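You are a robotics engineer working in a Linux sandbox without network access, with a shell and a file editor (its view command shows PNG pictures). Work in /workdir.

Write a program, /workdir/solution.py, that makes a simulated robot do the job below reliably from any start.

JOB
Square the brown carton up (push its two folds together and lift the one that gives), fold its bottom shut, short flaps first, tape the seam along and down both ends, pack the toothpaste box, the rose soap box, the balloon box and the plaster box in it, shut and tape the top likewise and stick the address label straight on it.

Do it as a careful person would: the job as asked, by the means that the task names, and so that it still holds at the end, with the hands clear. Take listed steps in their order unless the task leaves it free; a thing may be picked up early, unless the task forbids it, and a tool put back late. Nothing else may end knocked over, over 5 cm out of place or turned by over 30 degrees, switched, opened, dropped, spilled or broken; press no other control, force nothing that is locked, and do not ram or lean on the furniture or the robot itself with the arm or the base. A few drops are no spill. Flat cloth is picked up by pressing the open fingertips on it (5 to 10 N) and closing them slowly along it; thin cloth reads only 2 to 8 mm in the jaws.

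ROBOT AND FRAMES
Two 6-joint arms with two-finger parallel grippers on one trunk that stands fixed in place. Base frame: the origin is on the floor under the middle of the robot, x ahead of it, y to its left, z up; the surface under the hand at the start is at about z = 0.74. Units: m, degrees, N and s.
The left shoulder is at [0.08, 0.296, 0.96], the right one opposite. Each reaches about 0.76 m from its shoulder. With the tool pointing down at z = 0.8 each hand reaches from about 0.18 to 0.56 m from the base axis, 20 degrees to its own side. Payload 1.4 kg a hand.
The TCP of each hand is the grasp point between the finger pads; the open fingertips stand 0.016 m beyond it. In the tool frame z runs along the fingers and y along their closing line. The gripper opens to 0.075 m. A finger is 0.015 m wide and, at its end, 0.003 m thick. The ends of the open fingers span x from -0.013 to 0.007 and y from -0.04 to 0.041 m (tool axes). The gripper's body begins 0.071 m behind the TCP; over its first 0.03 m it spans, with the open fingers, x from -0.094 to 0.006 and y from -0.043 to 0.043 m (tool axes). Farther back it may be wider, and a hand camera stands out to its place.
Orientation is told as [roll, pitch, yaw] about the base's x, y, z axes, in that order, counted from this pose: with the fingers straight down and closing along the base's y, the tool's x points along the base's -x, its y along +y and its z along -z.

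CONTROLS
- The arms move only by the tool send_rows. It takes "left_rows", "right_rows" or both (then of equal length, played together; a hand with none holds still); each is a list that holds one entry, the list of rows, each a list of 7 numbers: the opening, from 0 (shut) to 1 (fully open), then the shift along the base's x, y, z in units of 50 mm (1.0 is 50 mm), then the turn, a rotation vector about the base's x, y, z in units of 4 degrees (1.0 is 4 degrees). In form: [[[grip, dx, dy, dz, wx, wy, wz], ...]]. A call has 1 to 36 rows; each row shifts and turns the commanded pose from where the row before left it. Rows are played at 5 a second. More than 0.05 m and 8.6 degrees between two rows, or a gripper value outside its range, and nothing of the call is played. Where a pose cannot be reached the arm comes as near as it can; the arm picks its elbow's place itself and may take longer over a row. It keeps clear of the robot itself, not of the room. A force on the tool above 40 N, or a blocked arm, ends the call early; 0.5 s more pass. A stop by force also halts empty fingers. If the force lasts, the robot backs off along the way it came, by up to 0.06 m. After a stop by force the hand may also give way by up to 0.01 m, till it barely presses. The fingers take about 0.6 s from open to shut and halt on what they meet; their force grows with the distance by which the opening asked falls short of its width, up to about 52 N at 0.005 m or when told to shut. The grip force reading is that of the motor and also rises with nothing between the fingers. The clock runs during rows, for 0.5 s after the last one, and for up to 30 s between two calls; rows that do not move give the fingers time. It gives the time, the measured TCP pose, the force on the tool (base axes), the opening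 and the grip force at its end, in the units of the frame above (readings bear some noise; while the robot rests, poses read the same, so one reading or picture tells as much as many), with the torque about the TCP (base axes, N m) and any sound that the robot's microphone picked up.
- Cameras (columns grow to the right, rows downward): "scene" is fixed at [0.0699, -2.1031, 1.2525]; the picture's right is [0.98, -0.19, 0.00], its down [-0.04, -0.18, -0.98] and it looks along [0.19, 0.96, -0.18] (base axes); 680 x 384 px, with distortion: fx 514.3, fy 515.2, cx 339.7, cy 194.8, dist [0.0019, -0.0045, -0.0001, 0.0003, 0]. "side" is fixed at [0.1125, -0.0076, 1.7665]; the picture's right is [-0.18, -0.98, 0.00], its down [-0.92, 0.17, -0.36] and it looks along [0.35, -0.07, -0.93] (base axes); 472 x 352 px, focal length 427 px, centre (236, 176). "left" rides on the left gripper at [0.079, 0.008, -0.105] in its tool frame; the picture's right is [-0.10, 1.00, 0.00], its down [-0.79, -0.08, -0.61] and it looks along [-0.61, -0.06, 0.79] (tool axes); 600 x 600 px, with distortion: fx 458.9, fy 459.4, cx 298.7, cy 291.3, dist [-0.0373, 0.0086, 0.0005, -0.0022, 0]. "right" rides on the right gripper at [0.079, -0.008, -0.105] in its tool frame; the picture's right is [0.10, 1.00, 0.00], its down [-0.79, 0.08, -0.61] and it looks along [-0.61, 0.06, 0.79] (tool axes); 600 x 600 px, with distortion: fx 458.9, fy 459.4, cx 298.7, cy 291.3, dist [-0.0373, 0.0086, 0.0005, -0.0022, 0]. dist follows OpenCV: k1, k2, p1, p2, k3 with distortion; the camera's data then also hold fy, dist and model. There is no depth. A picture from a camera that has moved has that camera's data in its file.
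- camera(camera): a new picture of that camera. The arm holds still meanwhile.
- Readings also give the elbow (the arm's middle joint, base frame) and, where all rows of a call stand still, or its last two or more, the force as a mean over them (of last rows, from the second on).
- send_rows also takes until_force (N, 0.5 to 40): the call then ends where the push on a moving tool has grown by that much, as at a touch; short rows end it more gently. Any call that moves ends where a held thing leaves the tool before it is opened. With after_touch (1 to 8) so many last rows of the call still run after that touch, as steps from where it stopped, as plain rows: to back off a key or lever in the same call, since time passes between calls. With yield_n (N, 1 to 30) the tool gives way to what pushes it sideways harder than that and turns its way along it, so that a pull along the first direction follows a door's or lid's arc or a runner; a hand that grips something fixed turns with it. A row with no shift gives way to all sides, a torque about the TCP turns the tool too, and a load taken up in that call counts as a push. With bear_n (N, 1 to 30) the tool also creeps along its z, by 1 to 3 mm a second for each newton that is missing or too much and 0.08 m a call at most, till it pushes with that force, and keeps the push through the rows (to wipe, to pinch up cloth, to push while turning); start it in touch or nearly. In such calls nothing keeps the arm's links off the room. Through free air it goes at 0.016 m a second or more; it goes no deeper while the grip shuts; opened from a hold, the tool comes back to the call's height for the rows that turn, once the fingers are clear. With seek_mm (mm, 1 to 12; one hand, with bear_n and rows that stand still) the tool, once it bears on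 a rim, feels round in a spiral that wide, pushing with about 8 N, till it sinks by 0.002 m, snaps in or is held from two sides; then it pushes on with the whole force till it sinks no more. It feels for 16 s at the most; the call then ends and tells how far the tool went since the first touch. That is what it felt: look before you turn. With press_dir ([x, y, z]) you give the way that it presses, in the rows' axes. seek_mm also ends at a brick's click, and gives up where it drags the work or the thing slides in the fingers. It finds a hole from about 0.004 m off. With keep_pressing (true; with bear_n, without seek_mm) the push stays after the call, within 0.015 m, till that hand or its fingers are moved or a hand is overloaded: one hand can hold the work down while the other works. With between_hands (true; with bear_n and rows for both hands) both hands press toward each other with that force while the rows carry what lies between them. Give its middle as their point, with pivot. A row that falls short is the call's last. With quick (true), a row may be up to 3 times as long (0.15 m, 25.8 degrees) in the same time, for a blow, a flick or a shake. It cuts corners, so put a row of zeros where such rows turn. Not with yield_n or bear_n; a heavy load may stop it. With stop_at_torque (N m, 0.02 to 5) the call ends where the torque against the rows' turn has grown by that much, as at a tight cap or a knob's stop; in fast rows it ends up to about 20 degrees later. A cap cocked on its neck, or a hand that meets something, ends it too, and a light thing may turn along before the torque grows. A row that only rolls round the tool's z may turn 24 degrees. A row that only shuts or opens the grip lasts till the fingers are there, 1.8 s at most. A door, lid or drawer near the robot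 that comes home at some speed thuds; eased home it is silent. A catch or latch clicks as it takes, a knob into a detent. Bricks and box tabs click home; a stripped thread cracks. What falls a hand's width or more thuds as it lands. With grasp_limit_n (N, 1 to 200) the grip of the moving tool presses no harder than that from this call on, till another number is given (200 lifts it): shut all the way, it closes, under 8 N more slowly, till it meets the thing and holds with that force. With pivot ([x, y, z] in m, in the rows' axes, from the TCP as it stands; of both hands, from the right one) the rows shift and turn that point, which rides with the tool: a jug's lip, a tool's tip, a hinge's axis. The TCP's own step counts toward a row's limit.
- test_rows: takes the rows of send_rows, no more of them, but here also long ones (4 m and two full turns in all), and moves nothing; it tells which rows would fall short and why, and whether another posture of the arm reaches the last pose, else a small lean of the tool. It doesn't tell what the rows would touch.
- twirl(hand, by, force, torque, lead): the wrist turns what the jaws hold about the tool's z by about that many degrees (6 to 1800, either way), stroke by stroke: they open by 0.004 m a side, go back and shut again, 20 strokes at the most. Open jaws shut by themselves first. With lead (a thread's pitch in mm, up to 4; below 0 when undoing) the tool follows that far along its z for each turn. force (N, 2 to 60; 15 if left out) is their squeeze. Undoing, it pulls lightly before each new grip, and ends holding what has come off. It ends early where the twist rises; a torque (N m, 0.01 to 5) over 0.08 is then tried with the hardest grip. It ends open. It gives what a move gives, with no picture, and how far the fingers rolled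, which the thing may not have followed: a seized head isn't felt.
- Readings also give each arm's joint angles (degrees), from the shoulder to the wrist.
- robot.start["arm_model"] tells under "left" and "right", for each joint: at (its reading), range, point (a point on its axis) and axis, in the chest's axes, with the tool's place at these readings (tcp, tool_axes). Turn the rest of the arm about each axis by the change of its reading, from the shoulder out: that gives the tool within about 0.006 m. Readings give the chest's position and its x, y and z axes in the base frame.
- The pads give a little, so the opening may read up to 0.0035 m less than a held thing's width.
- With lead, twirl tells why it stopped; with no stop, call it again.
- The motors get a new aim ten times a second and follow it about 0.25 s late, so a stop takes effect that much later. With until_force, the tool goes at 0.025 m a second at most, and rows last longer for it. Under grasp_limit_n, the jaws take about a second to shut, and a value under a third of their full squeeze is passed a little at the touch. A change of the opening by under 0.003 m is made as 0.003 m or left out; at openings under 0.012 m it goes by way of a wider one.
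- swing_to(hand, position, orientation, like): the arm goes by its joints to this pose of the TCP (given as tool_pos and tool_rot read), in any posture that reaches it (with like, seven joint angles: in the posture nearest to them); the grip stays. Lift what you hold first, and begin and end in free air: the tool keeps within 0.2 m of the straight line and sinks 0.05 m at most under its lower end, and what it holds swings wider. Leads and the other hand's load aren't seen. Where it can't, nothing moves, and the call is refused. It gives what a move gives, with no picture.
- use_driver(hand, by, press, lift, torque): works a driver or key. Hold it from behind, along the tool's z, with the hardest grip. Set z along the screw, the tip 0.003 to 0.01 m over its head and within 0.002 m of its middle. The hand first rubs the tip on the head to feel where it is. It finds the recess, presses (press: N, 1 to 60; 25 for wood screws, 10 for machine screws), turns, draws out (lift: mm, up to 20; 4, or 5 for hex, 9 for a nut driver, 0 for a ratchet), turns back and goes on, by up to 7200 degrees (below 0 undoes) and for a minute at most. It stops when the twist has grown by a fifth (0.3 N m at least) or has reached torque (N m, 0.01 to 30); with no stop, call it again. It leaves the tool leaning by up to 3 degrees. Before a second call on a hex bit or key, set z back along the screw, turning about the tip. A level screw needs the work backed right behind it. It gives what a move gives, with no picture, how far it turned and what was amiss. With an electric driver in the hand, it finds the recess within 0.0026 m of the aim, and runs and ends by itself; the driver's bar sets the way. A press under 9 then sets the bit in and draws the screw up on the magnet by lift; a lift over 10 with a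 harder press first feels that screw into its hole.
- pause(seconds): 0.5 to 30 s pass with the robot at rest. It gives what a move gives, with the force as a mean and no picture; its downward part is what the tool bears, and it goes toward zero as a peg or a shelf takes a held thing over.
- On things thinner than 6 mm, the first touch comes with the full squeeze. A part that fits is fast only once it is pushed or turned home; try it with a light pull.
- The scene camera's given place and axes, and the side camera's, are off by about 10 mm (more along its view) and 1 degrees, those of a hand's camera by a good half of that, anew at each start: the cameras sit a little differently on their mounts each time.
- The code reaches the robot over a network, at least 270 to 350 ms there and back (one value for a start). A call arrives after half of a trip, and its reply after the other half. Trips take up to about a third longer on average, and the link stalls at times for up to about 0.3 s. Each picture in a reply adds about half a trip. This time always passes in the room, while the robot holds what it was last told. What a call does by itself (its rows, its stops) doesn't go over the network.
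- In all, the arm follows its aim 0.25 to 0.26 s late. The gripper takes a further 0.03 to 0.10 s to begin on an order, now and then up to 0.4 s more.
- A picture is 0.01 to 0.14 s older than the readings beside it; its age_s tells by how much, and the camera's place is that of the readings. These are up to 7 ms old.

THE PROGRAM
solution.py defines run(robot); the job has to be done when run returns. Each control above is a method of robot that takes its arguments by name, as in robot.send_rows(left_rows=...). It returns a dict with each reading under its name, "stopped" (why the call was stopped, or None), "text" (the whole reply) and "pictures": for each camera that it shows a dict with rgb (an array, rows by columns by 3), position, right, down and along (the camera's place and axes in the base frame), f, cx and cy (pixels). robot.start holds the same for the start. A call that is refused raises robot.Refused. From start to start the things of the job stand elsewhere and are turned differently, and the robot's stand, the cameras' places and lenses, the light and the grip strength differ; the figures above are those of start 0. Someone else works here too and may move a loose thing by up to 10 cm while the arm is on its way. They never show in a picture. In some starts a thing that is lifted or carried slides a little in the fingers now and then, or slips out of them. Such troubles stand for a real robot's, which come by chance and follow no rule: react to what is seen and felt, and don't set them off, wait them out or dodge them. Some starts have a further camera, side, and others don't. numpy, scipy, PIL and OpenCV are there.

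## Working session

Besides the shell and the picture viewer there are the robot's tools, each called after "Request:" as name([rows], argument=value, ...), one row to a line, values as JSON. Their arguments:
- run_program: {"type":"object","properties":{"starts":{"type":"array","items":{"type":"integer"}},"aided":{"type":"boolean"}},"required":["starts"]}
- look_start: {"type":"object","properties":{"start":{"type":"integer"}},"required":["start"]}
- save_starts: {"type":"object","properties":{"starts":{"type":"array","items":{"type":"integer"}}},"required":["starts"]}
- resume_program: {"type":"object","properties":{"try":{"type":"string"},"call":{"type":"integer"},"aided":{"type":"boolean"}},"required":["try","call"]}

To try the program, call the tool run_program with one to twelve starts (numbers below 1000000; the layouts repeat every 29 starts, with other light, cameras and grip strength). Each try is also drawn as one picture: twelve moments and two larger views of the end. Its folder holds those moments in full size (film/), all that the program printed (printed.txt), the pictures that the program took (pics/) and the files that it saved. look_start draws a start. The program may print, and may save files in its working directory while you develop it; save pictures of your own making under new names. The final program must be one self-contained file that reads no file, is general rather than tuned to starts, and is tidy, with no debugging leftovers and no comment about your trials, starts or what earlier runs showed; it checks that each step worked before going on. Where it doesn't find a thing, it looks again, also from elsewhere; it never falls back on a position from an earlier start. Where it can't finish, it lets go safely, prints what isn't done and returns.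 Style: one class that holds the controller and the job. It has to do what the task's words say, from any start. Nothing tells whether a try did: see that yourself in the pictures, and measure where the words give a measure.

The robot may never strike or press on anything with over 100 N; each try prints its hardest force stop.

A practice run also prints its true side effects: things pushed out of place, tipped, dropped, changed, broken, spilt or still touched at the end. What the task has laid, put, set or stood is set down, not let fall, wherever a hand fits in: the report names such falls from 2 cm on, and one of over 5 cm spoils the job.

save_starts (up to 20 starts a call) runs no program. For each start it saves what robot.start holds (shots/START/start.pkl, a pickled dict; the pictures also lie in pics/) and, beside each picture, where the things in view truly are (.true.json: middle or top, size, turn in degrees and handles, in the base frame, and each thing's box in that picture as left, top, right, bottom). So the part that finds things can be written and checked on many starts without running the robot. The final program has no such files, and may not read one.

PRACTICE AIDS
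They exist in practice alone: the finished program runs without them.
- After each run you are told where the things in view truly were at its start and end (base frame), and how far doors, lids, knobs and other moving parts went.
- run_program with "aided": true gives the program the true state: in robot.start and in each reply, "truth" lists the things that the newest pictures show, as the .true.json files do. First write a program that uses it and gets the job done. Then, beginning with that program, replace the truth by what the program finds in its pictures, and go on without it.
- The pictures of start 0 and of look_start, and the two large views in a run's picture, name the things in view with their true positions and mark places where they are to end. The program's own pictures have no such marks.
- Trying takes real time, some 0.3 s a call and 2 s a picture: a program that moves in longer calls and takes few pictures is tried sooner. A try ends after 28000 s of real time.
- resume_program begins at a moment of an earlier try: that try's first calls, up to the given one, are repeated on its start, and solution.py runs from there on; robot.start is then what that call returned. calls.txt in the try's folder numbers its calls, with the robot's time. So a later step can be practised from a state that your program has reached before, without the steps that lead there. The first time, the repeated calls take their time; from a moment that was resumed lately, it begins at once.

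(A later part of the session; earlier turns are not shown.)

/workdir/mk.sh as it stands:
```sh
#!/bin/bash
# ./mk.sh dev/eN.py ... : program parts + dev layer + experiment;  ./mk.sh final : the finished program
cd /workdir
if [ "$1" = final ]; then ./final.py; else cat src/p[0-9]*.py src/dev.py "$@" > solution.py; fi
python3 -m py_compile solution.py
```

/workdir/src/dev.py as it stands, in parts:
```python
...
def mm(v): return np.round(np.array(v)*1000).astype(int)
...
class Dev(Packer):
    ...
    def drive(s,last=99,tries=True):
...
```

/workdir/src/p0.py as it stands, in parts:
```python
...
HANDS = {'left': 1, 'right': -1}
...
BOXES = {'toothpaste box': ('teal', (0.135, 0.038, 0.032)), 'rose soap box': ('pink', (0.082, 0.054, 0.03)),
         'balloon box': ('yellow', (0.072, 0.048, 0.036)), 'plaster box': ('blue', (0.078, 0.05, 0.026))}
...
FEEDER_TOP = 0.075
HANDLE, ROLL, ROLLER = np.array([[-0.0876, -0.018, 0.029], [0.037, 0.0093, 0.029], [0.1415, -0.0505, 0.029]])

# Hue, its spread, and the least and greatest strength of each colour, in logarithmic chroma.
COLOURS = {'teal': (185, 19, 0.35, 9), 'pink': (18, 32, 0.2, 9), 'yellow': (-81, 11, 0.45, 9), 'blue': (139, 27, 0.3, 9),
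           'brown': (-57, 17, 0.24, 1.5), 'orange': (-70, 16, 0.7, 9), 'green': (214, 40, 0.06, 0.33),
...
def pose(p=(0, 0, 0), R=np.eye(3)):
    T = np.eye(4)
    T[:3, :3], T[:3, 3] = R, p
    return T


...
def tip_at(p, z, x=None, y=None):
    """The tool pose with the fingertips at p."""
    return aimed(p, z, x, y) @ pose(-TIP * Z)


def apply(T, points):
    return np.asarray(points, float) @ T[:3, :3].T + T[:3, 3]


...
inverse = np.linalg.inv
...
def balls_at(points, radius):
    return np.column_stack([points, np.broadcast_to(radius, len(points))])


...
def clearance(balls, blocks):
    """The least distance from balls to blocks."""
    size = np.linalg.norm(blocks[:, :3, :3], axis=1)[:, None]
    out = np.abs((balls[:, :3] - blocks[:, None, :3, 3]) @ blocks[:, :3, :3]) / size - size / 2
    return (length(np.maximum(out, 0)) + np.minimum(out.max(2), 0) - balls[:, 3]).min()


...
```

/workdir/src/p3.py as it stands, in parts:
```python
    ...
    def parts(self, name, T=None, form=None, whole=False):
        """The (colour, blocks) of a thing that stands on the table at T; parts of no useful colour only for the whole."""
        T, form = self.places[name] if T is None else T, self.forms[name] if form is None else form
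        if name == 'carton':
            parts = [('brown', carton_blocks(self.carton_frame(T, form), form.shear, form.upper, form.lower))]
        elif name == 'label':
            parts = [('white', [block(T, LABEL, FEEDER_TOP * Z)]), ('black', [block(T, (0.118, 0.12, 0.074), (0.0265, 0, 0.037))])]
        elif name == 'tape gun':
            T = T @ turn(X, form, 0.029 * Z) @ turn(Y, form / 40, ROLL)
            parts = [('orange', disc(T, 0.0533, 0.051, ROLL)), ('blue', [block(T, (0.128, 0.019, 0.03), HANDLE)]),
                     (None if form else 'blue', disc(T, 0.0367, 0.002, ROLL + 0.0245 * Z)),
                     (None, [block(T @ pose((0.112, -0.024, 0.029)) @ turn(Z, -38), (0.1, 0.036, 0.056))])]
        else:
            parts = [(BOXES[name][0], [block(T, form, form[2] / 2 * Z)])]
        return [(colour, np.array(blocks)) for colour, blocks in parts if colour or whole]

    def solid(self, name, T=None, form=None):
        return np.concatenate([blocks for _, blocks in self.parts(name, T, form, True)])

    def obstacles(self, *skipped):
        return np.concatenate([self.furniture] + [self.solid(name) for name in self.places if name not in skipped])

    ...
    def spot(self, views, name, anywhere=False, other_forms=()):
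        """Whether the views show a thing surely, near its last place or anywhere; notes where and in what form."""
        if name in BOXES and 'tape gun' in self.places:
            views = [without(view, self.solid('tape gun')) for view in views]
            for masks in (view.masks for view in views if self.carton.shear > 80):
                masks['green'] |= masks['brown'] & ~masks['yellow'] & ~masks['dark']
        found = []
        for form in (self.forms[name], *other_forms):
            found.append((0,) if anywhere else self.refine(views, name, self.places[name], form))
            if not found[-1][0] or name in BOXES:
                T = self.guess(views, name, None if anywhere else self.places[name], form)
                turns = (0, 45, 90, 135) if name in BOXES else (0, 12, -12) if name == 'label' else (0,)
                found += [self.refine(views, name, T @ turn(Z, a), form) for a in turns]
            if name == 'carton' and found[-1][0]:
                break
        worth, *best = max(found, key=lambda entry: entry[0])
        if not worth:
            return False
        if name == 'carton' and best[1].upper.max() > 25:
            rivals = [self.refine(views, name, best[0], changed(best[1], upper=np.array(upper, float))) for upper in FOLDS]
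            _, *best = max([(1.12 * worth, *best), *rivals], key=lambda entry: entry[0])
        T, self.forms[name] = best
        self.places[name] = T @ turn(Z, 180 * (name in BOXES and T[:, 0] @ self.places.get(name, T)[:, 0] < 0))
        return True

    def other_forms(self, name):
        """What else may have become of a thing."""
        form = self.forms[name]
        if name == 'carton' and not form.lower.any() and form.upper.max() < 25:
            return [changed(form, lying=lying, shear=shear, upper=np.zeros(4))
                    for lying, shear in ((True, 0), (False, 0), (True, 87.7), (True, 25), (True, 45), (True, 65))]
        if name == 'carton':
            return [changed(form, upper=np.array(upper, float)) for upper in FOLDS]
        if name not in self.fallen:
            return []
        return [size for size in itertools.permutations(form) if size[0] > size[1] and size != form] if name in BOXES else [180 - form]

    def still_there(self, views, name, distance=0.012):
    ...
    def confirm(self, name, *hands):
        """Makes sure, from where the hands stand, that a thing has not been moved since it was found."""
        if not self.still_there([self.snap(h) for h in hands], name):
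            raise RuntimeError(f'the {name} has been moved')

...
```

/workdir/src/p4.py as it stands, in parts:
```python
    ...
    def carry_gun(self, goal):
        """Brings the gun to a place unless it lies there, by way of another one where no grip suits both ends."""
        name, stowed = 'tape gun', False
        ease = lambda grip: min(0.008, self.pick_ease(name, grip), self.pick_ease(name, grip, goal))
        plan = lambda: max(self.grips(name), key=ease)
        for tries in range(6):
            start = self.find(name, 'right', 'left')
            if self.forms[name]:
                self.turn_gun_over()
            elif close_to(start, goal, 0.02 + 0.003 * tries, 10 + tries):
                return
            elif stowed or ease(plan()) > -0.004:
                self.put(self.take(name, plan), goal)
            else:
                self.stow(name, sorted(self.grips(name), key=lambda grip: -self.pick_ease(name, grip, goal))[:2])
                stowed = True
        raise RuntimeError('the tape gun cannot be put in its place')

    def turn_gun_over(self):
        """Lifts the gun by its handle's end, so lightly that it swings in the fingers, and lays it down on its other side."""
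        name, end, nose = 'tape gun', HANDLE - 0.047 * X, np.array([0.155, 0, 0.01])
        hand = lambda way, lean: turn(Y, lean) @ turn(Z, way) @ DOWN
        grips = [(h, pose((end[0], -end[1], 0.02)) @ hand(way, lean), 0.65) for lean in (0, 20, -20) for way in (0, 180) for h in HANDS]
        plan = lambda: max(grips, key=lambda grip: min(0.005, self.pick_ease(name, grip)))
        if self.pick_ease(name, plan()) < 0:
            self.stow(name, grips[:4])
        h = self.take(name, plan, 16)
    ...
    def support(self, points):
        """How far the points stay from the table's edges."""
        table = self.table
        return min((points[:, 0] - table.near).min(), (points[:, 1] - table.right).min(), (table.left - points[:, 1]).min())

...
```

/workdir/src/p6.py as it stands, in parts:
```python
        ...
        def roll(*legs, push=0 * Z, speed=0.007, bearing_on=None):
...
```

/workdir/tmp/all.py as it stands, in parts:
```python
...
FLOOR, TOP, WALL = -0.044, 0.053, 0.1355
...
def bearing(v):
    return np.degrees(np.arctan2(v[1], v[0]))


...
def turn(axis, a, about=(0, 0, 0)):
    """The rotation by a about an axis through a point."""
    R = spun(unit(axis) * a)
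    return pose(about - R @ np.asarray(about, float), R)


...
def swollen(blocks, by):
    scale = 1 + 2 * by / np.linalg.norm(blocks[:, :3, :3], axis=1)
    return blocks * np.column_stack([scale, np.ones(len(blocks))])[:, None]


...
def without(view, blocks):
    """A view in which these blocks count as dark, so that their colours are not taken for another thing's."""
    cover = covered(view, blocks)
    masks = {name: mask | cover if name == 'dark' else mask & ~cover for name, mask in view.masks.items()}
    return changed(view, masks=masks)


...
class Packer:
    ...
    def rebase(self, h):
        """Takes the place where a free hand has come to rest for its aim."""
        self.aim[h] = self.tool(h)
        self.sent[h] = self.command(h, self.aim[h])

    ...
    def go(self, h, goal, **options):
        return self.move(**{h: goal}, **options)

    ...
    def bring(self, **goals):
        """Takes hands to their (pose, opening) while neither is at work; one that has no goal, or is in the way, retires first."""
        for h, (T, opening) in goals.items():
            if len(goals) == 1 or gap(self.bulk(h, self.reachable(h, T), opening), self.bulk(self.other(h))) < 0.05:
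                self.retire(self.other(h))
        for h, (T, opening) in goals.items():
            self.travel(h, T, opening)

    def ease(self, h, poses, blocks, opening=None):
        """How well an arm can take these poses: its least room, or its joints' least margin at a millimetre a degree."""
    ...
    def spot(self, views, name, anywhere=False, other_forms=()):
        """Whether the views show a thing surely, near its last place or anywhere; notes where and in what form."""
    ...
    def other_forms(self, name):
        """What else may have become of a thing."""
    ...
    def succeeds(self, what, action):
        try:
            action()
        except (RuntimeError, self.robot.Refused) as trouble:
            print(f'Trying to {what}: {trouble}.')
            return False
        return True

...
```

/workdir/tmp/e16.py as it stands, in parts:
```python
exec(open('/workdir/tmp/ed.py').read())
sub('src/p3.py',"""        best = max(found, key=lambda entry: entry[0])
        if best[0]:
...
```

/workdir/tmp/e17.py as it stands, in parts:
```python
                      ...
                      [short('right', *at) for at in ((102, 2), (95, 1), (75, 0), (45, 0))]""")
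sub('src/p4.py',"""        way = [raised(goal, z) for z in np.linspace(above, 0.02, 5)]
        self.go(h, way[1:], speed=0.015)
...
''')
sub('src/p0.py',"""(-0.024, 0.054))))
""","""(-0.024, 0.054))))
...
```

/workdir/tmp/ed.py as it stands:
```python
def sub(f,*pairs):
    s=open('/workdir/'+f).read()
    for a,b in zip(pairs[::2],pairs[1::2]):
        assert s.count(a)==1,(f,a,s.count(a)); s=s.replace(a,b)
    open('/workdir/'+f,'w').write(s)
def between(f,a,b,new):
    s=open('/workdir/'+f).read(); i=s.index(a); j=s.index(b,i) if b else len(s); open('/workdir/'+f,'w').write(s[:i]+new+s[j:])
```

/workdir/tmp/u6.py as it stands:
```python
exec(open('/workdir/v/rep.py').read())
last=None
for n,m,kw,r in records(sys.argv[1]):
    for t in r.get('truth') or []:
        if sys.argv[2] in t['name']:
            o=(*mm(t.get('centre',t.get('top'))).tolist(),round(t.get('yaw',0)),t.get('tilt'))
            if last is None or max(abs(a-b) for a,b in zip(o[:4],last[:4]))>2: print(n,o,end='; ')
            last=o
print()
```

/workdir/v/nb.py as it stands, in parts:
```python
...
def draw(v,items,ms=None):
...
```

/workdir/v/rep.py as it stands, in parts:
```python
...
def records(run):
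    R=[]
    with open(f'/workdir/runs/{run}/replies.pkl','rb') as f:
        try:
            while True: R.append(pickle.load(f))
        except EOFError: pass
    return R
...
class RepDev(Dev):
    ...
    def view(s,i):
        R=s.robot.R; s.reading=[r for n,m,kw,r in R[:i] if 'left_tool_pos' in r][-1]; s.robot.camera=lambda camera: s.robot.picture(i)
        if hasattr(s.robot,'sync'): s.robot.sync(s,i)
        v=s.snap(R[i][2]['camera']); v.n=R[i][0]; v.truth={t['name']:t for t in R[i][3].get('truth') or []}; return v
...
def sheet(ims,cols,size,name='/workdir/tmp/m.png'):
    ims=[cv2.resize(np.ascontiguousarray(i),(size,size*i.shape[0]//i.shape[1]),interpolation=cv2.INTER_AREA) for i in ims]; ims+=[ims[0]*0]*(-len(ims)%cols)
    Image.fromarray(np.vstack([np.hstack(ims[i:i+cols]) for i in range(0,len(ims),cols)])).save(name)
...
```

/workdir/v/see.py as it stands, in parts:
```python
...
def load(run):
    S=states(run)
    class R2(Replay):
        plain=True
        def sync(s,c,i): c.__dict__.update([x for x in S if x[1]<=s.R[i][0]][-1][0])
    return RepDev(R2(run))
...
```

```bash
cd /workdir && grep -ho "heard: [a-z, ]*" runs/096_start7*/calls.txt runs/096_start7*/log.txt 2>/dev/null | sort | uniq -c | sort -rn | head; python3 - <<'EOF'
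exec(open('v/rep.py').read())
import re,collections
c=collections.Counter()
for run in ('096_start70','096_start77'):
    for n,m,kw,r in records(run):
        if isinstance(r,dict) and 'text' in r:
            for l in r['text'].split('\n'):
                if 'heard' in l: c[l]+=1
print(c, [k for k in r if 'left' not in k and 'right' not in k])
EOF
```

```text
Counter({'heard: rip': 28, 'heard: rip, rip': 16, 'heard: snap': 4, 'heard: thud': 1}) ['stopped', 'text', 'clock', 'chest position', 'chest axes', 'truth', 'pictures']
```

```bash
cd /workdir && python3 - <<'EOF'
exec(open('tmp/ed.py').read())
between('src/p6.py',"        trim[1:] = 0\n","        roll((WALL, -0.06, pitch - 10), push=-7 * Y)\n",'''        trim[1:], depth = 0, 0.017
        # The roller may climb back onto the top. Or no tape rips off, as it runs beside the seam: the gun sits askew in the fingers.
        for swing in (3.5, -7, 3.5):
            for along in (0.148, 0.142):
                trim[1:] -= 0.7 * roll((along, -depth, pitch))[1:]
            if roll(*2 * [(WALL, -depth, pitch)], push=-7 * Y)[2] > 0.012:
                depth += 0.006
            else:
                trim[2] -= 0.7 * roll((WALL, -0.036, pitch - 4), push=-7 * Y)[2]
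                if 'heard: rip' in self.reading['text']:
                    break
                self.held['right'].pose = turn(Y, swing) @ self.held['right'].pose
            roll((0.16, -depth, pitch))
''')
EOF
cat tmp/ed.py; sed -n '/trim\[1:\], depth/,/def tape_shows/p' src/p6.py; cat rs.py; cat dev/f1.py dev/f2.py
```

```text
def sub(f,*pairs):
    s=open('/workdir/'+f).read()
    for a,b in zip(pairs[::2],pairs[1::2]):
        assert s.count(a)==1,(f,a,s.count(a)); s=s.replace(a,b)
    open('/workdir/'+f,'w').write(s)
def between(f,a,b,new):
    s=open('/workdir/'+f).read(); i=s.index(a); j=s.index(b,i) if b else len(s); open('/workdir/'+f,'w').write(s[:i]+new+s[j:])
        trim[1:], depth = 0, 0.017
        # The roller may climb back onto the top. Or no tape rips off, as it runs beside the seam: the gun sits askew in the fingers.
        for swing in (3.5, -7, 3.5):
            for along in (0.148, 0.142):
                trim[1:] -= 0.7 * roll((along, -depth, pitch))[1:]
            if roll(*2 * [(WALL, -depth, pitch)], push=-7 * Y)[2] > 0.012:
                depth += 0.006
            else:
                trim[2] -= 0.7 * roll((WALL, -0.036, pitch - 4), push=-7 * Y)[2]
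                if 'heard: rip' in self.reading['text']:
                    break
                self.held['right'].pose = turn(Y, swing) @ self.held['right'].pose
            roll((0.16, -depth, pitch))
        roll((WALL, -0.06, pitch - 10), push=-7 * Y)
        roll((0.16, -0.05, pitch - 10))
        self.move([self.straddle(y, z, 0, *way, 0.038) for z in (0, 0.04)])
        self.retire('left')
        roll((0.19, 0, 60), (0.19, 0.1, 45), speed=0.03)

    def tape_shows(self, h, depth):
#!/usr/bin/env python3
# ./rs.py TRY CALL : after mk.sh, embeds the Dev state of that moment in solution.py
import sys,pickle
tr,call=sys.argv[1],int(sys.argv[2]); best=None
with open(f'/workdir/runs/{tr}/state.pkl','rb') as f:
    try:
        while True:
            st=pickle.load(f)
            if st[1]<=call: best=st
    except EOFError: pass
best=(best[0],call,best[2]); best[0].pop('stage',None) if len(sys.argv)>3 else None
if len(sys.argv)>3: best[0]['stage']=int(sys.argv[3])
s=open('/workdir/solution.py').read().replace("RESUME=''","RESUME='%s'"%pickle.dumps(best).hex()); open('/workdir/solution.py','w').write(s); print('stage',best[0]['stage'])
def run(robot): Dev(robot).drive()
def run(robot): Dev(robot).drive(tries=False)
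```

```bash
cd /workdir && sed -n '/#50[0-9] /,$p' runs/096_start77/log.txt | grep -v "^     " | cut -c1-150 | head -40; sed -n '/def without/,/^def /p' src/p1.py; cat v/rep.py | head -60; python3 tmp/u6.py 096_start77 "tape gun" | tail -5
```

```text
   #501 carton [ 455 -102] 2 err [-1  1]-0.3 sd 0.3 0.2 n 224 ev 1.00
   #501 carton [ 452 -100] 3 err [-4  3]-0.1 sd 0.7 0.2 n 136 ev 0.87
   #501 carton [ 452 -102] 2 err [-3  0]-0.4 sd 0.4 0.2 n 150 ev 0.90
   #501 carton [ 453 -102] 2 err [-2  1]-0.6 sd 0.3 0.2 n 156 ev 0.96
   #501 carton [ 455 -101] 2 err [-1  1]-0.6 sd 0.3 0.1 n 220 ev 0.97
   #501 carton [ 455 -102] 2 err [-1  1]-0.3 sd 0.3 0.2 n 228 ev 1.00
   #501 carton [ 454 -102] 2 err [-2  1]-0.1 sd 0.3 0.2 n 199 ev 0.97
   #504 tape gun [ 423 -621] 40 err [-4  0]-0.8 sd 0.3 0.3 n 22 ev 1.00
   #504 confirm tape gun 0.99 22.0 [-1  1] -0.9
   STOP #509 stopped in row 30 (right hand): the held thing left the tool; the commanded pose is now the measured one
Trying to tape the top: stopped in row 30 (right hand): the held thing left the tool; the commanded pose is now the measured one.
   #521 tape gun [ 509 -551] 78 err ? sd 0.7 0.8 n 61 ev 0.57
   #521 tape gun [ 507 -549] 104 err ? sd 0.8 0.7 n 62 ev 0.55
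   #523 tape gun [ 509 -551] 78 err ? sd 0.6 0.6 n 81 ev 0.59
   #523 tape gun [ 507 -549] 104 err ? sd 0.7 0.5 n 75 ev 0.57
   #525 tape gun [ 509 -535] 80 err [19 -5]-20.1 sd 0.8 0.6 n 59 ev 0.58
   #525 tape gun [ 505 -537] 103 err [15 -7]2.8 sd 1.0 0.6 n 47 ev 0.53
   #527 tape gun [ 494 -535] 89 err [ 4 -5]-11.4 sd 0.9 0.7 n 42 ev 0.52
   #527 tape gun [ 516 -536] 98 err [26 -6]-2.4 sd 1.0 0.8 n 58 ev 0.59
   #529 tape gun [434  -9] 151 err ? sd 1.6 2.2 n 42 ev 0.82
   #529 tape gun [420 -29] 136 err ? sd 2.6 3.8 n 33 ev 0.89
   #531 tape gun [443 -17] 158 err ? sd 1.4 2.3 n 27 ev 0.52
   #531 tape gun [420 -21] 158 err ? sd 2.3 2.1 n 21 ev 0.56
   #533 tape gun [433 -16] 162 err ? sd 1.4 2.3 n 37 ev 0.67
   #533 tape gun [426 -36] 132 err ? sd 1.4 2.5 n 35 ev 0.53
   #535 tape gun [433 -17] 162 err [-57 513]61.7 sd 1.4 2.1 n 37 ev 0.65
   #535 tape gun [425 -39] 127 err [-65 491]27.0 sd 1.1 1.6 n 48 ev 0.54
   #537 tape gun [456  -3] 48 err [-34 527]-52.3 sd 1.2 1.4 n 36 ev 0.54
   #539 tape gun [ 568 -403] 42 err [ 78 127]-57.6 sd 1.2 0.7 n 20 ev 0.44
   #541 tape gun [510 -10] 117 err [ 20 520]17.1 sd 1.9 2.9 n 40 ev 0.48
   #543 tape gun [ 483 -528] 92 err [-7  2]-8.4 sd 0.9 0.8 n 24 ev 0.49
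   #545 tape gun [ 506 -550] 79 err [ 16 -20]-20.6 sd 1.8 1.2 n 29 ev 0.69
Trying to tape the top: the tape gun is not to be seen.
   !! #551 reach right -4 [ 211 -316 1079] [-49 -29 110  93  62  35]
   #556 tape gun [438  -6] 148 err ? sd 4.3 4.8 n 25 ev 0.57
   #556 tape gun [418 -29] 140 err ? sd 2.4 2.4 n 29 ev 0.61
   #558 tape gun [437 -10] 144 err ? sd 1.8 2.6 n 34 ev 0.60
   #558 tape gun [439   9] 172 err ? sd 1.7 2.7 n 31 ev 0.79
   #560 tape gun [436 -10] 145 err [-54 520]44.8 sd 1.7 2.6 n 32 ev 0.59
   #560 tape gun [423 -26] 111 err [-67 504]11.2 sd 1.8 2.4 n 33 ev 0.64
def without(view, blocks):
    """A view in which these blocks count as dark, so that their colours are not taken for another thing's."""
    cover = covered(view, blocks)
    masks = {name: mask | cover if name == 'dark' else mask & ~cover for name, mask in view.masks.items()}
    return changed(view, masks=masks)


def hidden(rays, blocks, reach=np.inf):
# offline replay helpers: views(run) gives a Dev controller and the hand views of a recorded try
exec(open('/workdir/v/nb.py').read()); exec(open('/workdir/src/dev.py').read())
def records(run):
    R=[]
    with open(f'/workdir/runs/{run}/replies.pkl','rb') as f:
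        try:
            while True: R.append(pickle.load(f))
        except EOFError: pass
    return R
def states(run):
    R=[]
    with open(f'/workdir/runs/{run}/state.pkl','rb') as f:
        try:
            while True: R.append(pickle.load(f))
        except EOFError: pass
    return R
class Replay:
    plain=True; Refused=RuntimeError
    def __init__(s,run):
        s.run=run; s.R=records(run); s.start=s.R[0][3]; s.n=0; s.truth={}; s.fresh=[]; s.files=sorted(glob.glob(f'/workdir/runs/{run}/pics/*.png'))
        for n,m,kw,r in s.R:
            for t in r.get('truth') or []: s.truth.setdefault(t['name'],t)
        s.fresh=list(s.truth)
    def picture(s,i):
        n,m,kw,r=s.R[i]; h=kw['camera']; r=dict(r); k=1-sum(1 for x in s.R[i:] if x[1]=='camera')
        fs=[f for f in s.files if not f.split('/')[-1].startswith('000_')]
        r['pictures']={h:dict(r['pictures'][h],rgb=np.array(Image.open(fs[k-1]).convert('RGB')))}; assert h in fs[k-1],(fs[k-1],h)
        return r
class RepDev(Dev):
    def __init__(s,robot): s.held={h:None for h in HANDS}; super().__init__(robot)
    def save(s): pass
    def view(s,i):
        R=s.robot.R; s.reading=[r for n,m,kw,r in R[:i] if 'left_tool_pos' in r][-1]; s.robot.camera=lambda camera: s.robot.picture(i)
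        if hasattr(s.robot,'sync'): s.robot.sync(s,i)
        v=s.snap(R[i][2]['camera']); v.n=R[i][0]; v.truth={t['name']:t for t in R[i][3].get('truth') or []}; return v
    def all_views(s): return [s.view(i) for i,x in enumerate(s.robot.R) if x[1]=='camera' and x[2]['camera'] in HANDS]
def sheet(ims,cols,size,name='/workdir/tmp/m.png'):
    ims=[cv2.resize(np.ascontiguousarray(i),(size,size*i.shape[0]//i.shape[1]),interpolation=cv2.INTER_AREA) for i in ims]; ims+=[ims[0]*0]*(-len(ims)%cols)
    Image.fromarray(np.vstack([np.hstack(ims[i:i+cols]) for i in range(0,len(ims),cols)])).save(name)
PAL={'green':(100,200,100),'white':(255,255,255),'dark':(0,0,0),'brown':(150,100,50),'orange':(255,128,0),'teal':(0,160,160),'pink':(255,100,180),'yellow':(255,255,0),'blue':(0,0,255),'black':(200,0,200)}
def classes(v):
    im=np.full(v.rgb.shape,128,np.uint8)
    for k,col in PAL.items(): im[v.masks[k]]=col
    return im[::-1,::-1]
23 (614, -445, 769, 24, 0); 61 (615, -445, 786, 24, 8); 62 (592, -499, 769, 34, 0); 82 (594, -497, 786, 36, 7); 83 (509, -570, 769, 36, 0); 103 (511, -570, 827, 36, 0); 104 (423, -617, 826, 40, 0); 105 (424, -618, 804, 40, 0); 106 (426, -619, 769, 40, 0); 245 (429, -620, 827, 40, 0); 246 (483, -348, 1112, 65, 92); 249 (479, -317, 1022, 72, 92); 255 (477, -294, 1021, 67, 92); 257 (475, -294, 1059, 71, 91); 259 (472, -250, 1101, -41, 92); 263 (469, -252, 1084, -54, 91); 265 (470, -211, 1084, -59, 91); 271 (467, -134, 1091, -84, 91); 273 (458, -50, 1082, -85, 90); 275 (450, 30, 1065, -85, 90); 277 (445, 98, 1043, -86, 90); 279 (439, 161, 1024, -84, 91); 280 (437, 175, 988, -86, 90); 286 (436, 173, 984, -86, 89); 288 (435, 169, 985, -85, 89); 290 (435, 165, 989, -85, 89); 292 (437, 161, 979, -85, 90); 294 (438, 151, 964, -85, 90); 296 (441, 172, 974, -86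, 90); 300 (444, 148, 1169, -76, 94); 302 (516, -479, 917, 106, 32); 303 (424, -620, 835, 40, 1); 304 (423, -618, 811, 40, 1); 305 (425, -620, 771, 40, 1); 508 (428, -621, 827, 41, 0); 509 (493, -527, 791, 100, 91); 510 (490, -530, 789, 100, 90); 
```

```bash
cd /workdir && python3 - <<'EOF'
exec(open('tmp/ed.py').read())
sub('src/p0.py','''[0.1415, -0.0505, 0.029]])
''','''[0.1415, -0.0505, 0.029]])
# How the gun comes to rest at each roll about its handle: by how much its nose is up, and the height of its middle.
GUN_RESTS = {0: (0, 0.029), 180: (4.5, 0.026), -90: (21, 0.049), 90: (6.8, 0.0453)}
''')
sub('src/p3.py','''            T = T @ turn(X, form, 0.029 * Z) @ turn(Y, form / 40, ROLL)
''','''            pitch, height = GUN_RESTS[form]
            T = T @ pose(height * Z) @ turn(Y, -pitch) @ turn(X, form) @ pose(-0.029 * Z)
''',
'''        return [size for size in itertools.permutations(form) if size[0] > size[1] and size != form] if name in BOXES else [180 - form]
''','''        forms = [size for size in itertools.permutations(form) if size[0] > size[1]] if name in BOXES else GUN_RESTS
        return [other for other in forms if other != form]
''',
'''        found = []
        for form in (self.forms[name], *other_forms):''','''        if name == 'tape gun' and name in self.fallen:
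            views = [without(view, self.solid('carton')) for view in views]
        found = []
        for form in (self.forms[name], *other_forms):''')
sub('src/p4.py','''            if self.forms[name]:
                self.turn_gun_over()
''','''            if self.forms[name] == 180:
                self.turn_gun_over()
            elif self.forms[name]:
                self.lay_gun_flat()
''','''    def turn_gun_over(self):''','''    def lay_gun_flat(self):
        """Lowers a gun that stands on its edge onto its side, with the open fingers astride its roll."""
        name, rated = 'tape gun', []
        T, roll, blocks = self.places[name], self.forms[name], self.obstacles(name)
        hub = apply(inverse(T), self.solid(name)[0, :3, 3])
        for h, side, way, lean in itertools.product(HANDS, (1, -1), (0, 180), (0, 20, -20, 40, -40)):
            H = pose(hub) @ turn(Y, lean) @ turn(Z, way) @ tip_at(0.033 * Z, -Z, x=X)
            arc = [T @ turn(X, -side * a, 0.025 * side * Y) @ H for a in (0, 15, 30, 45)]
            path, flat = [arc[0] @ pose(-0.06 * Z), *arc, arc[-1] @ pose(-0.05 * Z)], T @ pose(0.07 * side * Y)
            landing = balls_at(apply(flat, [(hub[0], 0, 0.03)]), 0.06)
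            room = min(0.01, self.ease(h, path, blocks, 1), clearance(landing, blocks), self.support(landing))
            rated.append((room + 0.005 * (side * roll > 0), h, path, flat))
        _, h, path, flat = max(rated, key=lambda entry: entry[0])
        self.bring(**{h: (path[0], 1)})
        self.confirm(name, h)
        self.places[name] = flat
        self.fallen.add(name)
        self.go(h, path[1:], speed=0.008, spin=4)

    def turn_gun_over(self):''')
EOF
cat v/nb.py | head; cat v/see.py | head -30
```

```text
import glob,pickle,sys,time
_src=''.join(open(f).read() for f in sorted(glob.glob('/workdir/src/p[0-9]*.py'))); open('/workdir/tmp/all.py','w').write(_src); exec(compile(_src,'/workdir/tmp/all.py','exec'))
from PIL import Image
np.set_printoptions(suppress=True,linewidth=170,precision=2)
I4=np.eye(4)
def mm(v): return np.round(np.array(v)*1000).astype(int)
class FakeRobot: start=pickle.load(open('/workdir/shots/3/start.pkl','rb'))
LAY=pickle.load(open('/workdir/tmp/layouts.pkl','rb')); LAY=LAY if isinstance(LAY,dict) else dict(enumerate(LAY))
def truth_places(T):
    P={}
# python3 v/see.py RUN n... : hand pictures of those calls, with the belief drawn in and the colour classes
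exec(open('/workdir/v/rep.py').read())
def load(run):
    S=states(run)
    class R2(Replay):
        plain=True
        def sync(s,c,i): c.__dict__.update([x for x in S if x[1]<=s.R[i][0]][-1][0])
    return RepDev(R2(run))
if __name__=='__main__':
    c=load(sys.argv[1]); ims=[]; ns=[int(a) for a in sys.argv[2:] if a.isdigit()]; cl='c' in sys.argv
    for i,x in enumerate(c.robot.R):
        if x[1]=='camera' and x[0] in ns:
            if x[2]['camera'] in HANDS:
                v=c.view(i); items=[c.solid(n) for n in c.places]+[c.solid(k.name,c.tool(h)@k.pose) for h,k in c.held.items() if k and k.name!='label']
                ims+=[draw(v,items)]+[classes(v)]*cl
            else:
                im=c.robot.picture(i)['pictures'][x[2]['camera']]['rgb']; s=max(im.shape); ims.append(np.pad(im,((0,s-im.shape[0]),(0,s-im.shape[1]),(0,0))))
    sheet(ims,min(len(ims),4 if len(ims)!=6 else 3),500 if len(ims)<4 else 380)
```

```bash
cd /workdir && cat > tmp/x7.py <<'EOF'
exec(open('/workdir/v/see.py').read().split("if __name__")[0])
c=load('096_start77'); idx={x[0]:i for i,x in enumerate(c.robot.R) if x[1]=='camera'}; print([n for n in idx if n>509])
for ns in ((519,521),(519,521,523),(523,525,527),(527,529,531),(529,531,533)):
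    V=[c.view(idx[n]) for n in ns if n in idx]; c.fallen={'tape gun'}; c.forms=dict(c.forms); c.places=dict(c.places); c.forms['tape gun']=0
    t=time.time(); ok=c.spot(V,'tape gun',True,c.other_forms('tape gun')); T=c.places['tape gun']; print(ns,ok,c.forms['tape gun'],mm(T[:3,3]),bearing(T[:,0]),time.time()-t)
    if ns==(519,521,523): sheet([draw(v,[c.solid('tape gun')]) for v in V],3,500)
EOF
python3 tmp/x7.py | cut -c1-140
```

```text
[510, 511, 519, 521, 523, 525, 527, 529, 531, 533, 535, 537, 539, 541, 543, 545, 546, 547, 556, 558, 560, 562, 564, 567, 569, 571, 573, 575,
   #0 tape gun [ 509 -551] 78 err [-105 -106]54.3 sd 0.7 0.8 n 61 ev 0.57
   #0 tape gun [ 507 -549] 104 err [-107 -104]80.2 sd 0.7 0.7 n 64 ev 0.55
   #0 tape gun [ 488 -532] 101 err [-126  -87]76.6 sd 0.6 0.3 n 190 ev 0.89
   #0 tape gun [ 491 -523] 106 err [-123  -78]81.5 sd 0.8 0.7 n 151 ev 0.56
(519, 521) True -90 [ 488 -532  740] 100.57591629379671 1.1123228073120117
   #0 tape gun [ 509 -551] 78 err [-105 -106]54.0 sd 0.6 0.6 n 81 ev 0.59
   #0 tape gun [ 507 -549] 104 err [-107 -104]79.9 sd 0.7 0.5 n 74 ev 0.57
   #0 tape gun [ 488 -532] 101 err [-126  -87]76.5 sd 0.6 0.2 n 255 ev 0.89
   #0 tape gun [ 490 -524] 105 err [-124  -79]80.6 sd 0.7 0.5 n 176 ev 0.55
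(519, 521, 523) True -90 [ 488 -532  740] 100.52673587661269 1.48177170753479
   #0 tape gun [ 494 -535] 89 err [-120  -90]64.5 sd 0.9 0.7 n 42 ev 0.52
   #0 tape gun [ 517 -536] 97 err [-97 -91]73.3 sd 1.1 0.8 n 54 ev 0.59
   #0 tape gun [ 489 -533] 100 err [-125  -88]76.0 sd 0.6 0.4 n 113 ev 0.87
   #0 tape gun [ 503 -532] 95 err [-111  -87]71.4 sd 1.2 0.7 n 63 ev 0.56
(523, 525, 527) True -90 [ 489 -533  740] 100.03724777755431 1.4659674167633057
   #0 tape gun [ 754 -161] -87 err [140 284]69.5 sd 3.1 3.7 n 39 ev 0.40
   #0 tape gun [782 -18] 104 err [168 427]80.0 sd 3.0 2.9 n 40 ev 0.68
   #0 tape gun [784 -10] 176 err [170 435]-28.3 sd 3.1 2.2 n 52 ev 0.76
   #0 tape gun [797 -50] -145 err [183 395]10.6 sd 3.8 8.4 n 8 ev 0.66
(527, 529, 531) False 0 [434  -9 740] 151.1111593985952 1.4856481552124023
   #0 tape gun [780  50] -138 err [166 495]18.3 sd 3.3 3.4 n 42 ev 0.29
   #0 tape gun [795  27] 3 err [181 472]-21.0 sd 16.4 4.6 n 13 ev 0.88
   #0 tape gun [805  20] -88 err [191 465]68.4 sd 18.9 4.5 n 4 ev 1.00
   #0 tape gun [810  32] -149 err [196 477]6.6 sd 12.5 8.2 n 5 ev 0.40
(529, 531, 533) False 0 [434  -9 740] 151.1111593985952 1.4061791896820068
```

```bash
cd /workdir && python3 - <<'EOF'
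exec(open('tmp/ed.py').read())
sub('src/p3.py',"without(view, self.solid('carton'))","without(view, swollen(self.solid('carton'), 0.012))")
EOF
python3 tmp/x7.py | cut -c1-140 | tail -11
```

```text
(523, 525, 527) True -90 [ 489 -533  740] 100.03765484178085 1.4528169631958008
   #0 tape gun [ 748 -230] 42 err [134 215]17.9 sd 7.3 4.9 n 17 ev 1.00
   #0 tape gun [ 753 -232] 68 err [139 213]44.4 sd 8.1 5.4 n 16 ev 0.60
   #0 tape gun [792 -14] 87 err [178 431]63.0 sd 11.0 9.8 n 3 ev 0.86
   #0 tape gun [785   0] 175 err [171 445]-28.8 sd 19.6 8.1 n 3 ev 0.28
(527, 529, 531) False 0 [434  -9 740] 151.1111593985952 1.4953382015228271
   #0 tape gun [747  25] -23 err [133 470]-47.3 sd 4.5 4.7 n 14 ev 0.61
   #0 tape gun [794  -2] -0 err [180 443]-24.5 sd 12.1 6.7 n 6 ev 0.75
   #0 tape gun [720  18] 135 err [106 463]-68.8 sd 17.7 7.1 n 22 ev 0.73
   #0 tape gun [783   9] -166 err [169 454]-10.0 sd 16.3 9.2 n 6 ev 0.13
(529, 531, 533) False 0 [434  -9 740] 151.1111593985952 1.4819276332855225
```

View /workdir/tmp/m.png

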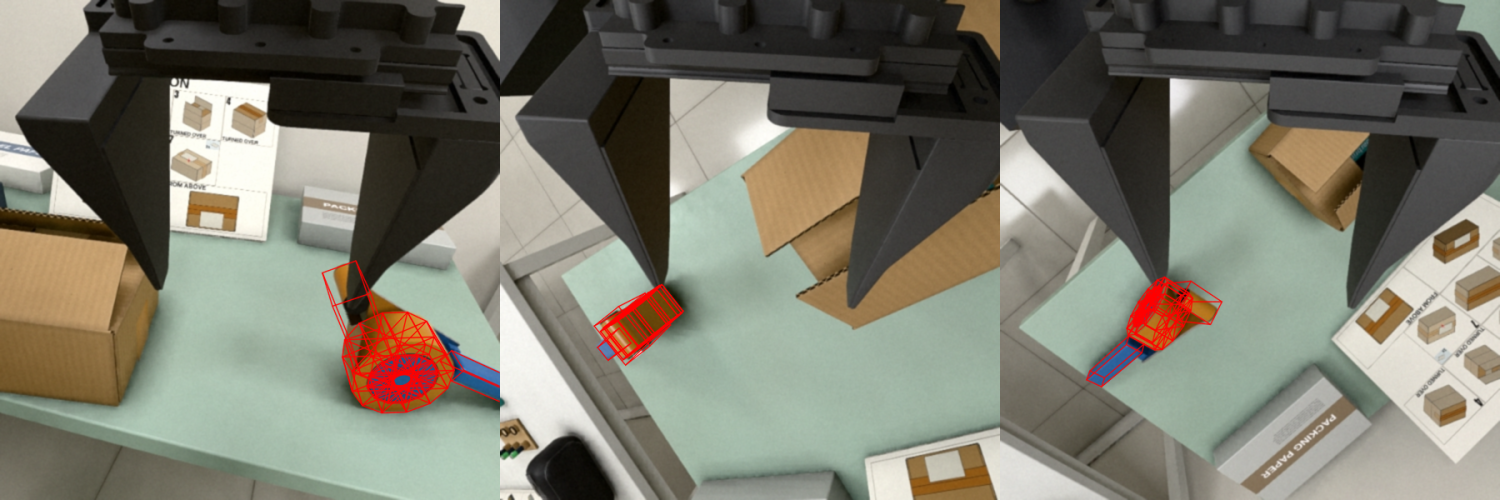

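```bash
cd /workdir && python3 - <<'EOF'
exec(open('tmp/ed.py').read())
sub('src/p4.py',"""        T, roll, blocks = self.places[name], self.forms[name], self.obstacles(name)
        hub = apply(inverse(T), self.solid(name)[0, :3, 3])
""","""        T, roll, shape, blocks = self.places[name], self.forms[name], self.solid(name), self.obstacles(name)
        hub = apply(inverse(T), shape[0, :3, 3])
""","""min(0.01, self.ease(h, path, blocks, 1), clearance(landing, blocks), self.support(landing))""",
"""min(self.ease(h, path, blocks, 1), self.ease(h, arc[:1], shape[-1:], 1), clearance(landing, blocks), self.support(landing))""",
"rated.append((room + 0.005 * (side * roll > 0), h, path, flat))","rated.append((min(room, 0.003) + 0.008 * (side * roll > 0), h, path, flat))")
EOF
./mk.sh dev/f1.py; ./rs.py 096_start77 508 12; cat src/dev.py | sed -n 1,60p | cut -c1-200
```

```text
stage 12


import re, pickle, time, traceback, sys
RESUME=''
np.set_printoptions(suppress=True,linewidth=170,precision=1)
def mm(v): return np.round(np.array(v)*1000).astype(int)
TN={'carton':'brown carton right wall','label':'address label','tape gun':'blue tape gun'}
class Tap:
    Refused=None
    def __init__(s,robot): s.r=robot; s.start=robot.start; s.Refused=robot.Refused; s.n=0; s.truth={}; s.fresh=[]; s.note(robot.start,'start',{})
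    def note(s,rep,name,kw):
        if rep.get('truth') is not None and rep.get('pictures'):
            for t in rep['truth']: s.truth[t['name']]=t
            s.fresh=[t['name'] for t in rep['truth']]
        r=dict(rep); r['pictures']={k:{a:b for a,b in p.items() if a!='rgb'} for k,p in (rep.get('pictures') or {}).items()}
        with open('replies.pkl','ab') as f: pickle.dump((s.n,name,kw,r),f)
    def __getattr__(s,name):
        def call(**kw):
            rep=getattr(s.r,name)(**kw); s.n+=1; s.note(rep,name,kw)
            if name=='send_rows':
                if rep['stopped'] and 'as much as was asked' not in rep['stopped']: print(f"   STOP #{s.n}",rep['stopped'][:120])
                for l in rep['text'].split('\n'):
                    if l and not re.match(r"(heard|stops so|clock|left_|right_|chest|left joints|right joints|stopped)",l): print(f"   >> #{s.n}",l[:160])
            return rep
        return call
class Dev(Packer):
    verbose=False
    def __init__(s,robot):
        super().__init__(robot if 'plain' in vars(type(robot)) else Tap(robot)); s.stage=0
        if RESUME and robot.start['clock']>1:
            st,n,truth=pickle.loads(bytes.fromhex(RESUME)); s.__dict__.update(st); s.robot.n=n; s.robot.truth=truth
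    def save(s):
        with open('state.pkl','ab') as f: pickle.dump(({k:v for k,v in s.__dict__.items() if k not in ('robot','reading','views')},s.robot.n,s.robot.truth),f)
    def play(s,paths,**kw):
        for h,P in paths.items():
            m,T=min(((s.margin(h,T),T) for T,_ in P),key=lambda a:a[0])
            if m<-4: print(f"   !! #{s.robot.n} reach {h} {m:.0f}",mm(T[:3,3]),np.round(s.joints(h,T)).astype(int))
        ok=super().play(paths,**kw); s.save(); return ok
    def true_place(s,name):
        T=s.robot.truth
        if name=='carton':
            for pair,k in ((('left wall','right wall'),90),(('front top flap','back top flap'),0),(('front bottom flap','back bottom flap'),0)):
                P=[T['brown carton '+w] for w in pair if 'brown carton '+w in s.robot.fresh]
                if len(P)==2 and (k or abs(P[0]['now']-P[1]['now'])<2):
                    a,b=[np.array(t['centre']) for t in P]; return on_table(*((a+b)/2)[:2],wrap(bearing(a-b)-k,180))
            return None
        t=T.get(TN.get(name,name))
        if t and t['name'] in s.robot.fresh: return on_table(*t['centre'][:2],t['yaw']+90*(name=='label'))
    def err(s,name,T=None):
        T=s.places[name] if T is None else T; P=s.true_place(name)
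        return '?' if P is None else f"{mm(T[:2,3]-P[:2,3])}{wrap(bearing(T[:,0])-bearing(P[:,0]),180):.1f}"
    def gun_true(s):
        if 'blue tape gun' not in s.robot.fresh: return None
        P=s.tool('right')@s.held['right'].pose; t=s.robot.truth['blue tape gun']; v=np.array(t['handles'][0])-t['centre']
        def res(w):
            R=Rotation.from_rotvec(w).as_matrix()@P[:3,:3]; x=R[:,0]
            return np.r_[(R@[-.0934,-.0175,0]-v)/.0006,(np.degrees(np.arccos(R[2,2]))-t.get('tilt',0))/.3,wrap(bearing(x)-t['yaw'])/(.3/max(np.hypot(*x[:2]),.02)),w*3]
        w=least_squares(res,np.zeros(3)).x; return pose(t['centre'],Rotation.from_rotvec(w).as_matrix()@P[:3,:3])@pose(-.029*Z)
    def true_roller(s):
        if not s.robot.truth: return ''
```

```bash
cd /workdir && cat > dev/f10.py <<'EOF'
def run(robot):
    d=Dev(robot)
    for h in HANDS: d.rebase(h)
    d.succeeds('recover',d.recover); d.drive()
EOF
./mk.sh dev/f10.py; ./rs.py 096_start77 509 12; grep -n "^==\|stage" runs/096_start78/log.txt | head -20; sed -n '505,513p' runs/096_start77/calls.txt | cut -c1-150
```

```text
stage 12
1:== 0 find the things #0 t0
4:== 1 make room #28 t61
9:== 2 square the carton up #72 t199
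26:== 3 stand it on end #128 t315
35:== 4 fold the bottom shut #142 t357
62:== 5 tape the bottom #193 t476
111:== 6 turn the carton over #278 t655
126:== 7 pack the toothpaste box #302 t709
137:== 8 pack the rose soap box #336 t795
144:== 9 pack the balloon box #358 t853
151:== 10 pack the plaster box #380 t908
159:== 11 fold the top shut #406 t970
187:== 12 tape the top #458 t1086
340:== 13 peel the label off #604 t1357
389:== 14 lay it on the carton #636 t1421
400:== 15 press it down #645 t1440
406:== 16 put the tape gun back #650 t1457
423:== 17 take the hands away #665 t1487
505 1198.6 s send_rows
506 1201.5 s send_rows
507 1203.0 s send_rows
508 1204.7 s send_rows
509 1212.0 s send_rows
510 1212.3 s camera
511 1212.9 s camera
512 1215.0 s pause
513 1216.3 s send_rows
```

Request:
resume_program(try="096_start77", call=509, aided=true)

```text
start 77: the program crashed; ended at 1212 s after 0 calls; force stops 0; side effects: none; picture: runs/097_start77/film.png
truly, at the start (base frame, m): brown carton middle [0.469, -0.003, 0.742], turned -70.0 degrees; toothpaste box middle [0.395, 0.281, 0.756], turned 82.0 degrees; brown carton inside top [0.427, -0.018, 0.828], turned -70.0 degrees; rose soap box middle [0.488, 0.216, 0.755], turned -89.0 degrees; balloon box middle [0.496, 0.38, 0.758], turned 58.0 degrees; plaster box middle [0.404, -0.343, 0.753], turned -90.0 degrees; address label middle [0.651, 0.255, 0.815], turned -116.0 degrees; brown carton left bottom flap middle [0.373, 0.0, 0.749], turned to 0.0 degrees (shut 90.0, open 0.0); brown carton front bottom flap middle [0.381, -0.035, 0.742], turned to 0.0 degrees (shut 90.0, open 0.0); brown carton left wall middle [0.457, 0.03, 0.749], turned to 2.0 degrees (shut 90.0, open 0.0); brown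 carton left top flap middle [0.542, 0.061, 0.749], turned to 0.0 degrees (shut 90.0, open 0.0); brown carton back bottom flap middle [0.439, -0.194, 0.752], turned to 0.0 degrees (shut 90.0, open 0.0); brown carton right bottom flap middle [0.454, -0.226, 0.745], turned to -0.0 degrees (shut 90.0, open 0.0); brown carton front top flap middle [0.558, 0.029, 0.742], turned to 0.0 degrees (shut 90.0, open 0.0); brown carton back wall middle [0.527, -0.163, 0.752], turned to 178.0 degrees (shut 90.0, open 0.0); label feeder middle [0.675, 0.244, 0.777], turned -116.0 degrees
truly, at the end (base frame, m): brown carton middle [0.539, -0.064, 0.792], turned -82.0 degrees; toothpaste box middle [0.489, -0.089, 0.763], turned -84.0 degrees; brown carton inside top [0.453, -0.076, 0.748], turned -82.0 degrees; rose soap box middle [0.431, -0.133, 0.762], turned -84.0 degrees; balloon box middle [0.455, -0.126, 0.796], turned -85.0 degrees; plaster box middle [0.425, -0.041, 0.76], turned 94.0 degrees; address label middle [0.651, 0.255, 0.815], turned -116.0 degrees; brown carton right top flap middle [0.464, -0.155, 0.841], turned to 87.9 degrees (shut 90.0, open 0.0); brown carton right wall middle [0.47, -0.198, 0.792], turned to 89.3 degrees (shut 90.0, open 0.0); blue tape gun middle [0.49, -0.53, 0.789], turned 100.0 degrees; brown carton back top flap middle [0.401, -0.085, 0.87], turned to 52.2 degrees (shut 90.0, open 0.0); brown carton front top flap middle [0.506, -0.068, 0.87], turned to 50.8 degrees (shut 90.0, open 0.0); brown carton back wall middle [0.368, -0.09, 0.792], turned to 90.7 degrees (shut 90.0, open 0.0); brown carton left top flap middle [0.443, 0.001, 0.841], turned to 87.9 degrees (shut 90.0, open 0.0)
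truly, parts that move: brown carton left bottom flap turns from 90 (shut) to 0 (open) degrees: 0 at the start, 0 to 131.4 on the way, 89.7 at the end; brown carton front bottom flap turns from 90 (shut) to 0 (open) degrees: 0 at the start, -1 to 90.3 on the way, 90 at the end; brown carton left wall turns from 90 (shut) to 0 (open) degrees: 2 at the start, 2 to 135 on the way, 89.3 at the end; brown carton left top flap turns from 90 (shut) to 0 (open) degrees: 0 at the start, 0 to 133.2 on the way, 87.9 at the end; brown carton back bottom flap turns from 90 (shut) to 0 (open) degrees: 0 at the start, -8.7 to 90.3 on the way, 90 at the end; brown carton right bottom flap turns from 90 (shut) to 0 (open) degrees: -0 at the start, -0.2 to 130.9 on the way, 89.7 at the end; brown carton front top flap turns from 90 (shut) to 0 (open) degrees: 0 at the start, -1.2 to 90.3 on the way, 50.8 at the end; brown carton back wall turns from 90 (shut) to 0 (open) degrees: 178 at the start, 45 to 178 on the way, 90.7 at the end
Traceback (most recent call last):
  File "solution.py", line 2059, in run
    d.succeeds('recover',d.recover); d.drive()
    ~~~~~~~~~~^^^^^^^^^^^^^^^^^^^^^
  File "solution.py", line 1911, in succeeds
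    action()
    ~~~~~~^^
  File "solution.py", line 2024, in recover
    e=sys.last_trouble
      ^^^^^^^^^^^^^^^^
AttributeError: module 'sys' has no attribute 'last_trouble'
```

```bash
cd /workdir && sed -i "s/d.succeeds('recover',d.recover)/d.succeeds('recover',lambda: Packer.recover(d))/" dev/f10.py; ./mk.sh dev/f10.py; ./rs.py 096_start77 509 12
```

```text
stage 12
```

Request:
resume_program(try="096_start77", call=509, aided=true)

```text
start 77: the program ran to its end; ended at 1775 s after 250 calls; force stops 0; side effects: none; picture: runs/098_start77/film.png
truly, at the start (base frame, m): brown carton middle [0.469, -0.003, 0.742], turned -70.0 degrees; toothpaste box middle [0.395, 0.281, 0.756], turned 82.0 degrees; brown carton inside top [0.427, -0.018, 0.828], turned -70.0 degrees; rose soap box middle [0.488, 0.216, 0.755], turned -89.0 degrees; balloon box middle [0.496, 0.38, 0.758], turned 58.0 degrees; plaster box middle [0.404, -0.343, 0.753], turned -90.0 degrees; address label middle [0.651, 0.255, 0.815], turned -116.0 degrees; brown carton left bottom flap middle [0.373, 0.0, 0.749], turned to 0.0 degrees (shut 90.0, open 0.0); brown carton front bottom flap middle [0.381, -0.035, 0.742], turned to 0.0 degrees (shut 90.0, open 0.0); brown carton left wall middle [0.457, 0.03, 0.749], turned to 2.0 degrees (shut 90.0, open 0.0); brown carton left top flap middle [0.542, 0.061, 0.749], turned to 0.0 degrees (shut 90.0, open 0.0); brown carton back bottom flap middle [0.439, -0.194, 0.752], turned to 0.0 degrees (shut 90.0, open 0.0); brown carton right bottom flap middle [0.454, -0.226, 0.745], turned to -0.0 degrees (shut 90.0, open 0.0); brown carton front top flap middle [0.558, 0.029, 0.742], turned to 0.0 degrees (shut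 90.0, open 0.0); brown carton back wall middle [0.527, -0.163, 0.752], turned to 178.0 degrees (shut 90.0, open 0.0); label feeder middle [0.675, 0.244, 0.777], turned -116.0 degrees
truly, at the end (base frame, m): brown carton middle [0.555, -0.127, 0.792], turned -89.0 degrees; address label middle [0.431, -0.129, 0.845], turned -179.0 degrees; brown carton right top flap middle [0.469, -0.208, 0.839], turned to 90.0 degrees (shut 90.0, open 0.0); brown carton right wall middle [0.47, -0.251, 0.792], turned to 89.3 degrees (shut 90.0, open 0.0); brown carton back top flap middle [0.425, -0.131, 0.843], turned to 90.3 degrees (shut 90.0, open 0.0); brown carton back wall middle [0.381, -0.132, 0.792], turned to 90.7 degrees (shut 90.0, open 0.0); brown carton front top flap middle [0.512, -0.128, 0.843], turned to 90.2 degrees (shut 90.0, open 0.0); blue tape gun middle [0.618, -0.441, 0.769], turned 25.0 degrees
truly, parts that move: brown carton left bottom flap turns from 90 (shut) to 0 (open) degrees: 0 at the start, 0 to 89.7 on the way, 89.7 at the end; brown carton front bottom flap turns from 90 (shut) to 0 (open) degrees: 0 at the start, 0 to 90 on the way, 90 at the end; brown carton left wall turns from 90 (shut) to 0 (open) degrees: 2 at the start, 2 to 89.3 on the way, 89.3 at the end; brown carton left top flap turns from 90 (shut) to 0 (open) degrees: 0 at the start, 0 to 90 on the way, 90 at the end; brown carton back bottom flap turns from 90 (shut) to 0 (open) degrees: 0 at the start, 0 to 90 on the way, 90 at the end; brown carton right bottom flap turns from 90 (shut) to 0 (open) degrees: -0 at the start, -0 to 89.7 on the way, 89.7 at the end; brown carton front top flap turns from 90 (shut) to 0 (open) degrees: 0 at the start, 0 to 90.3 on the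 way, 90.2 at the end; brown carton back wall turns from 90 (shut) to 0 (open) degrees: 178 at the start, 90.7 to 178 on the way, 90.7 at the end
done
```

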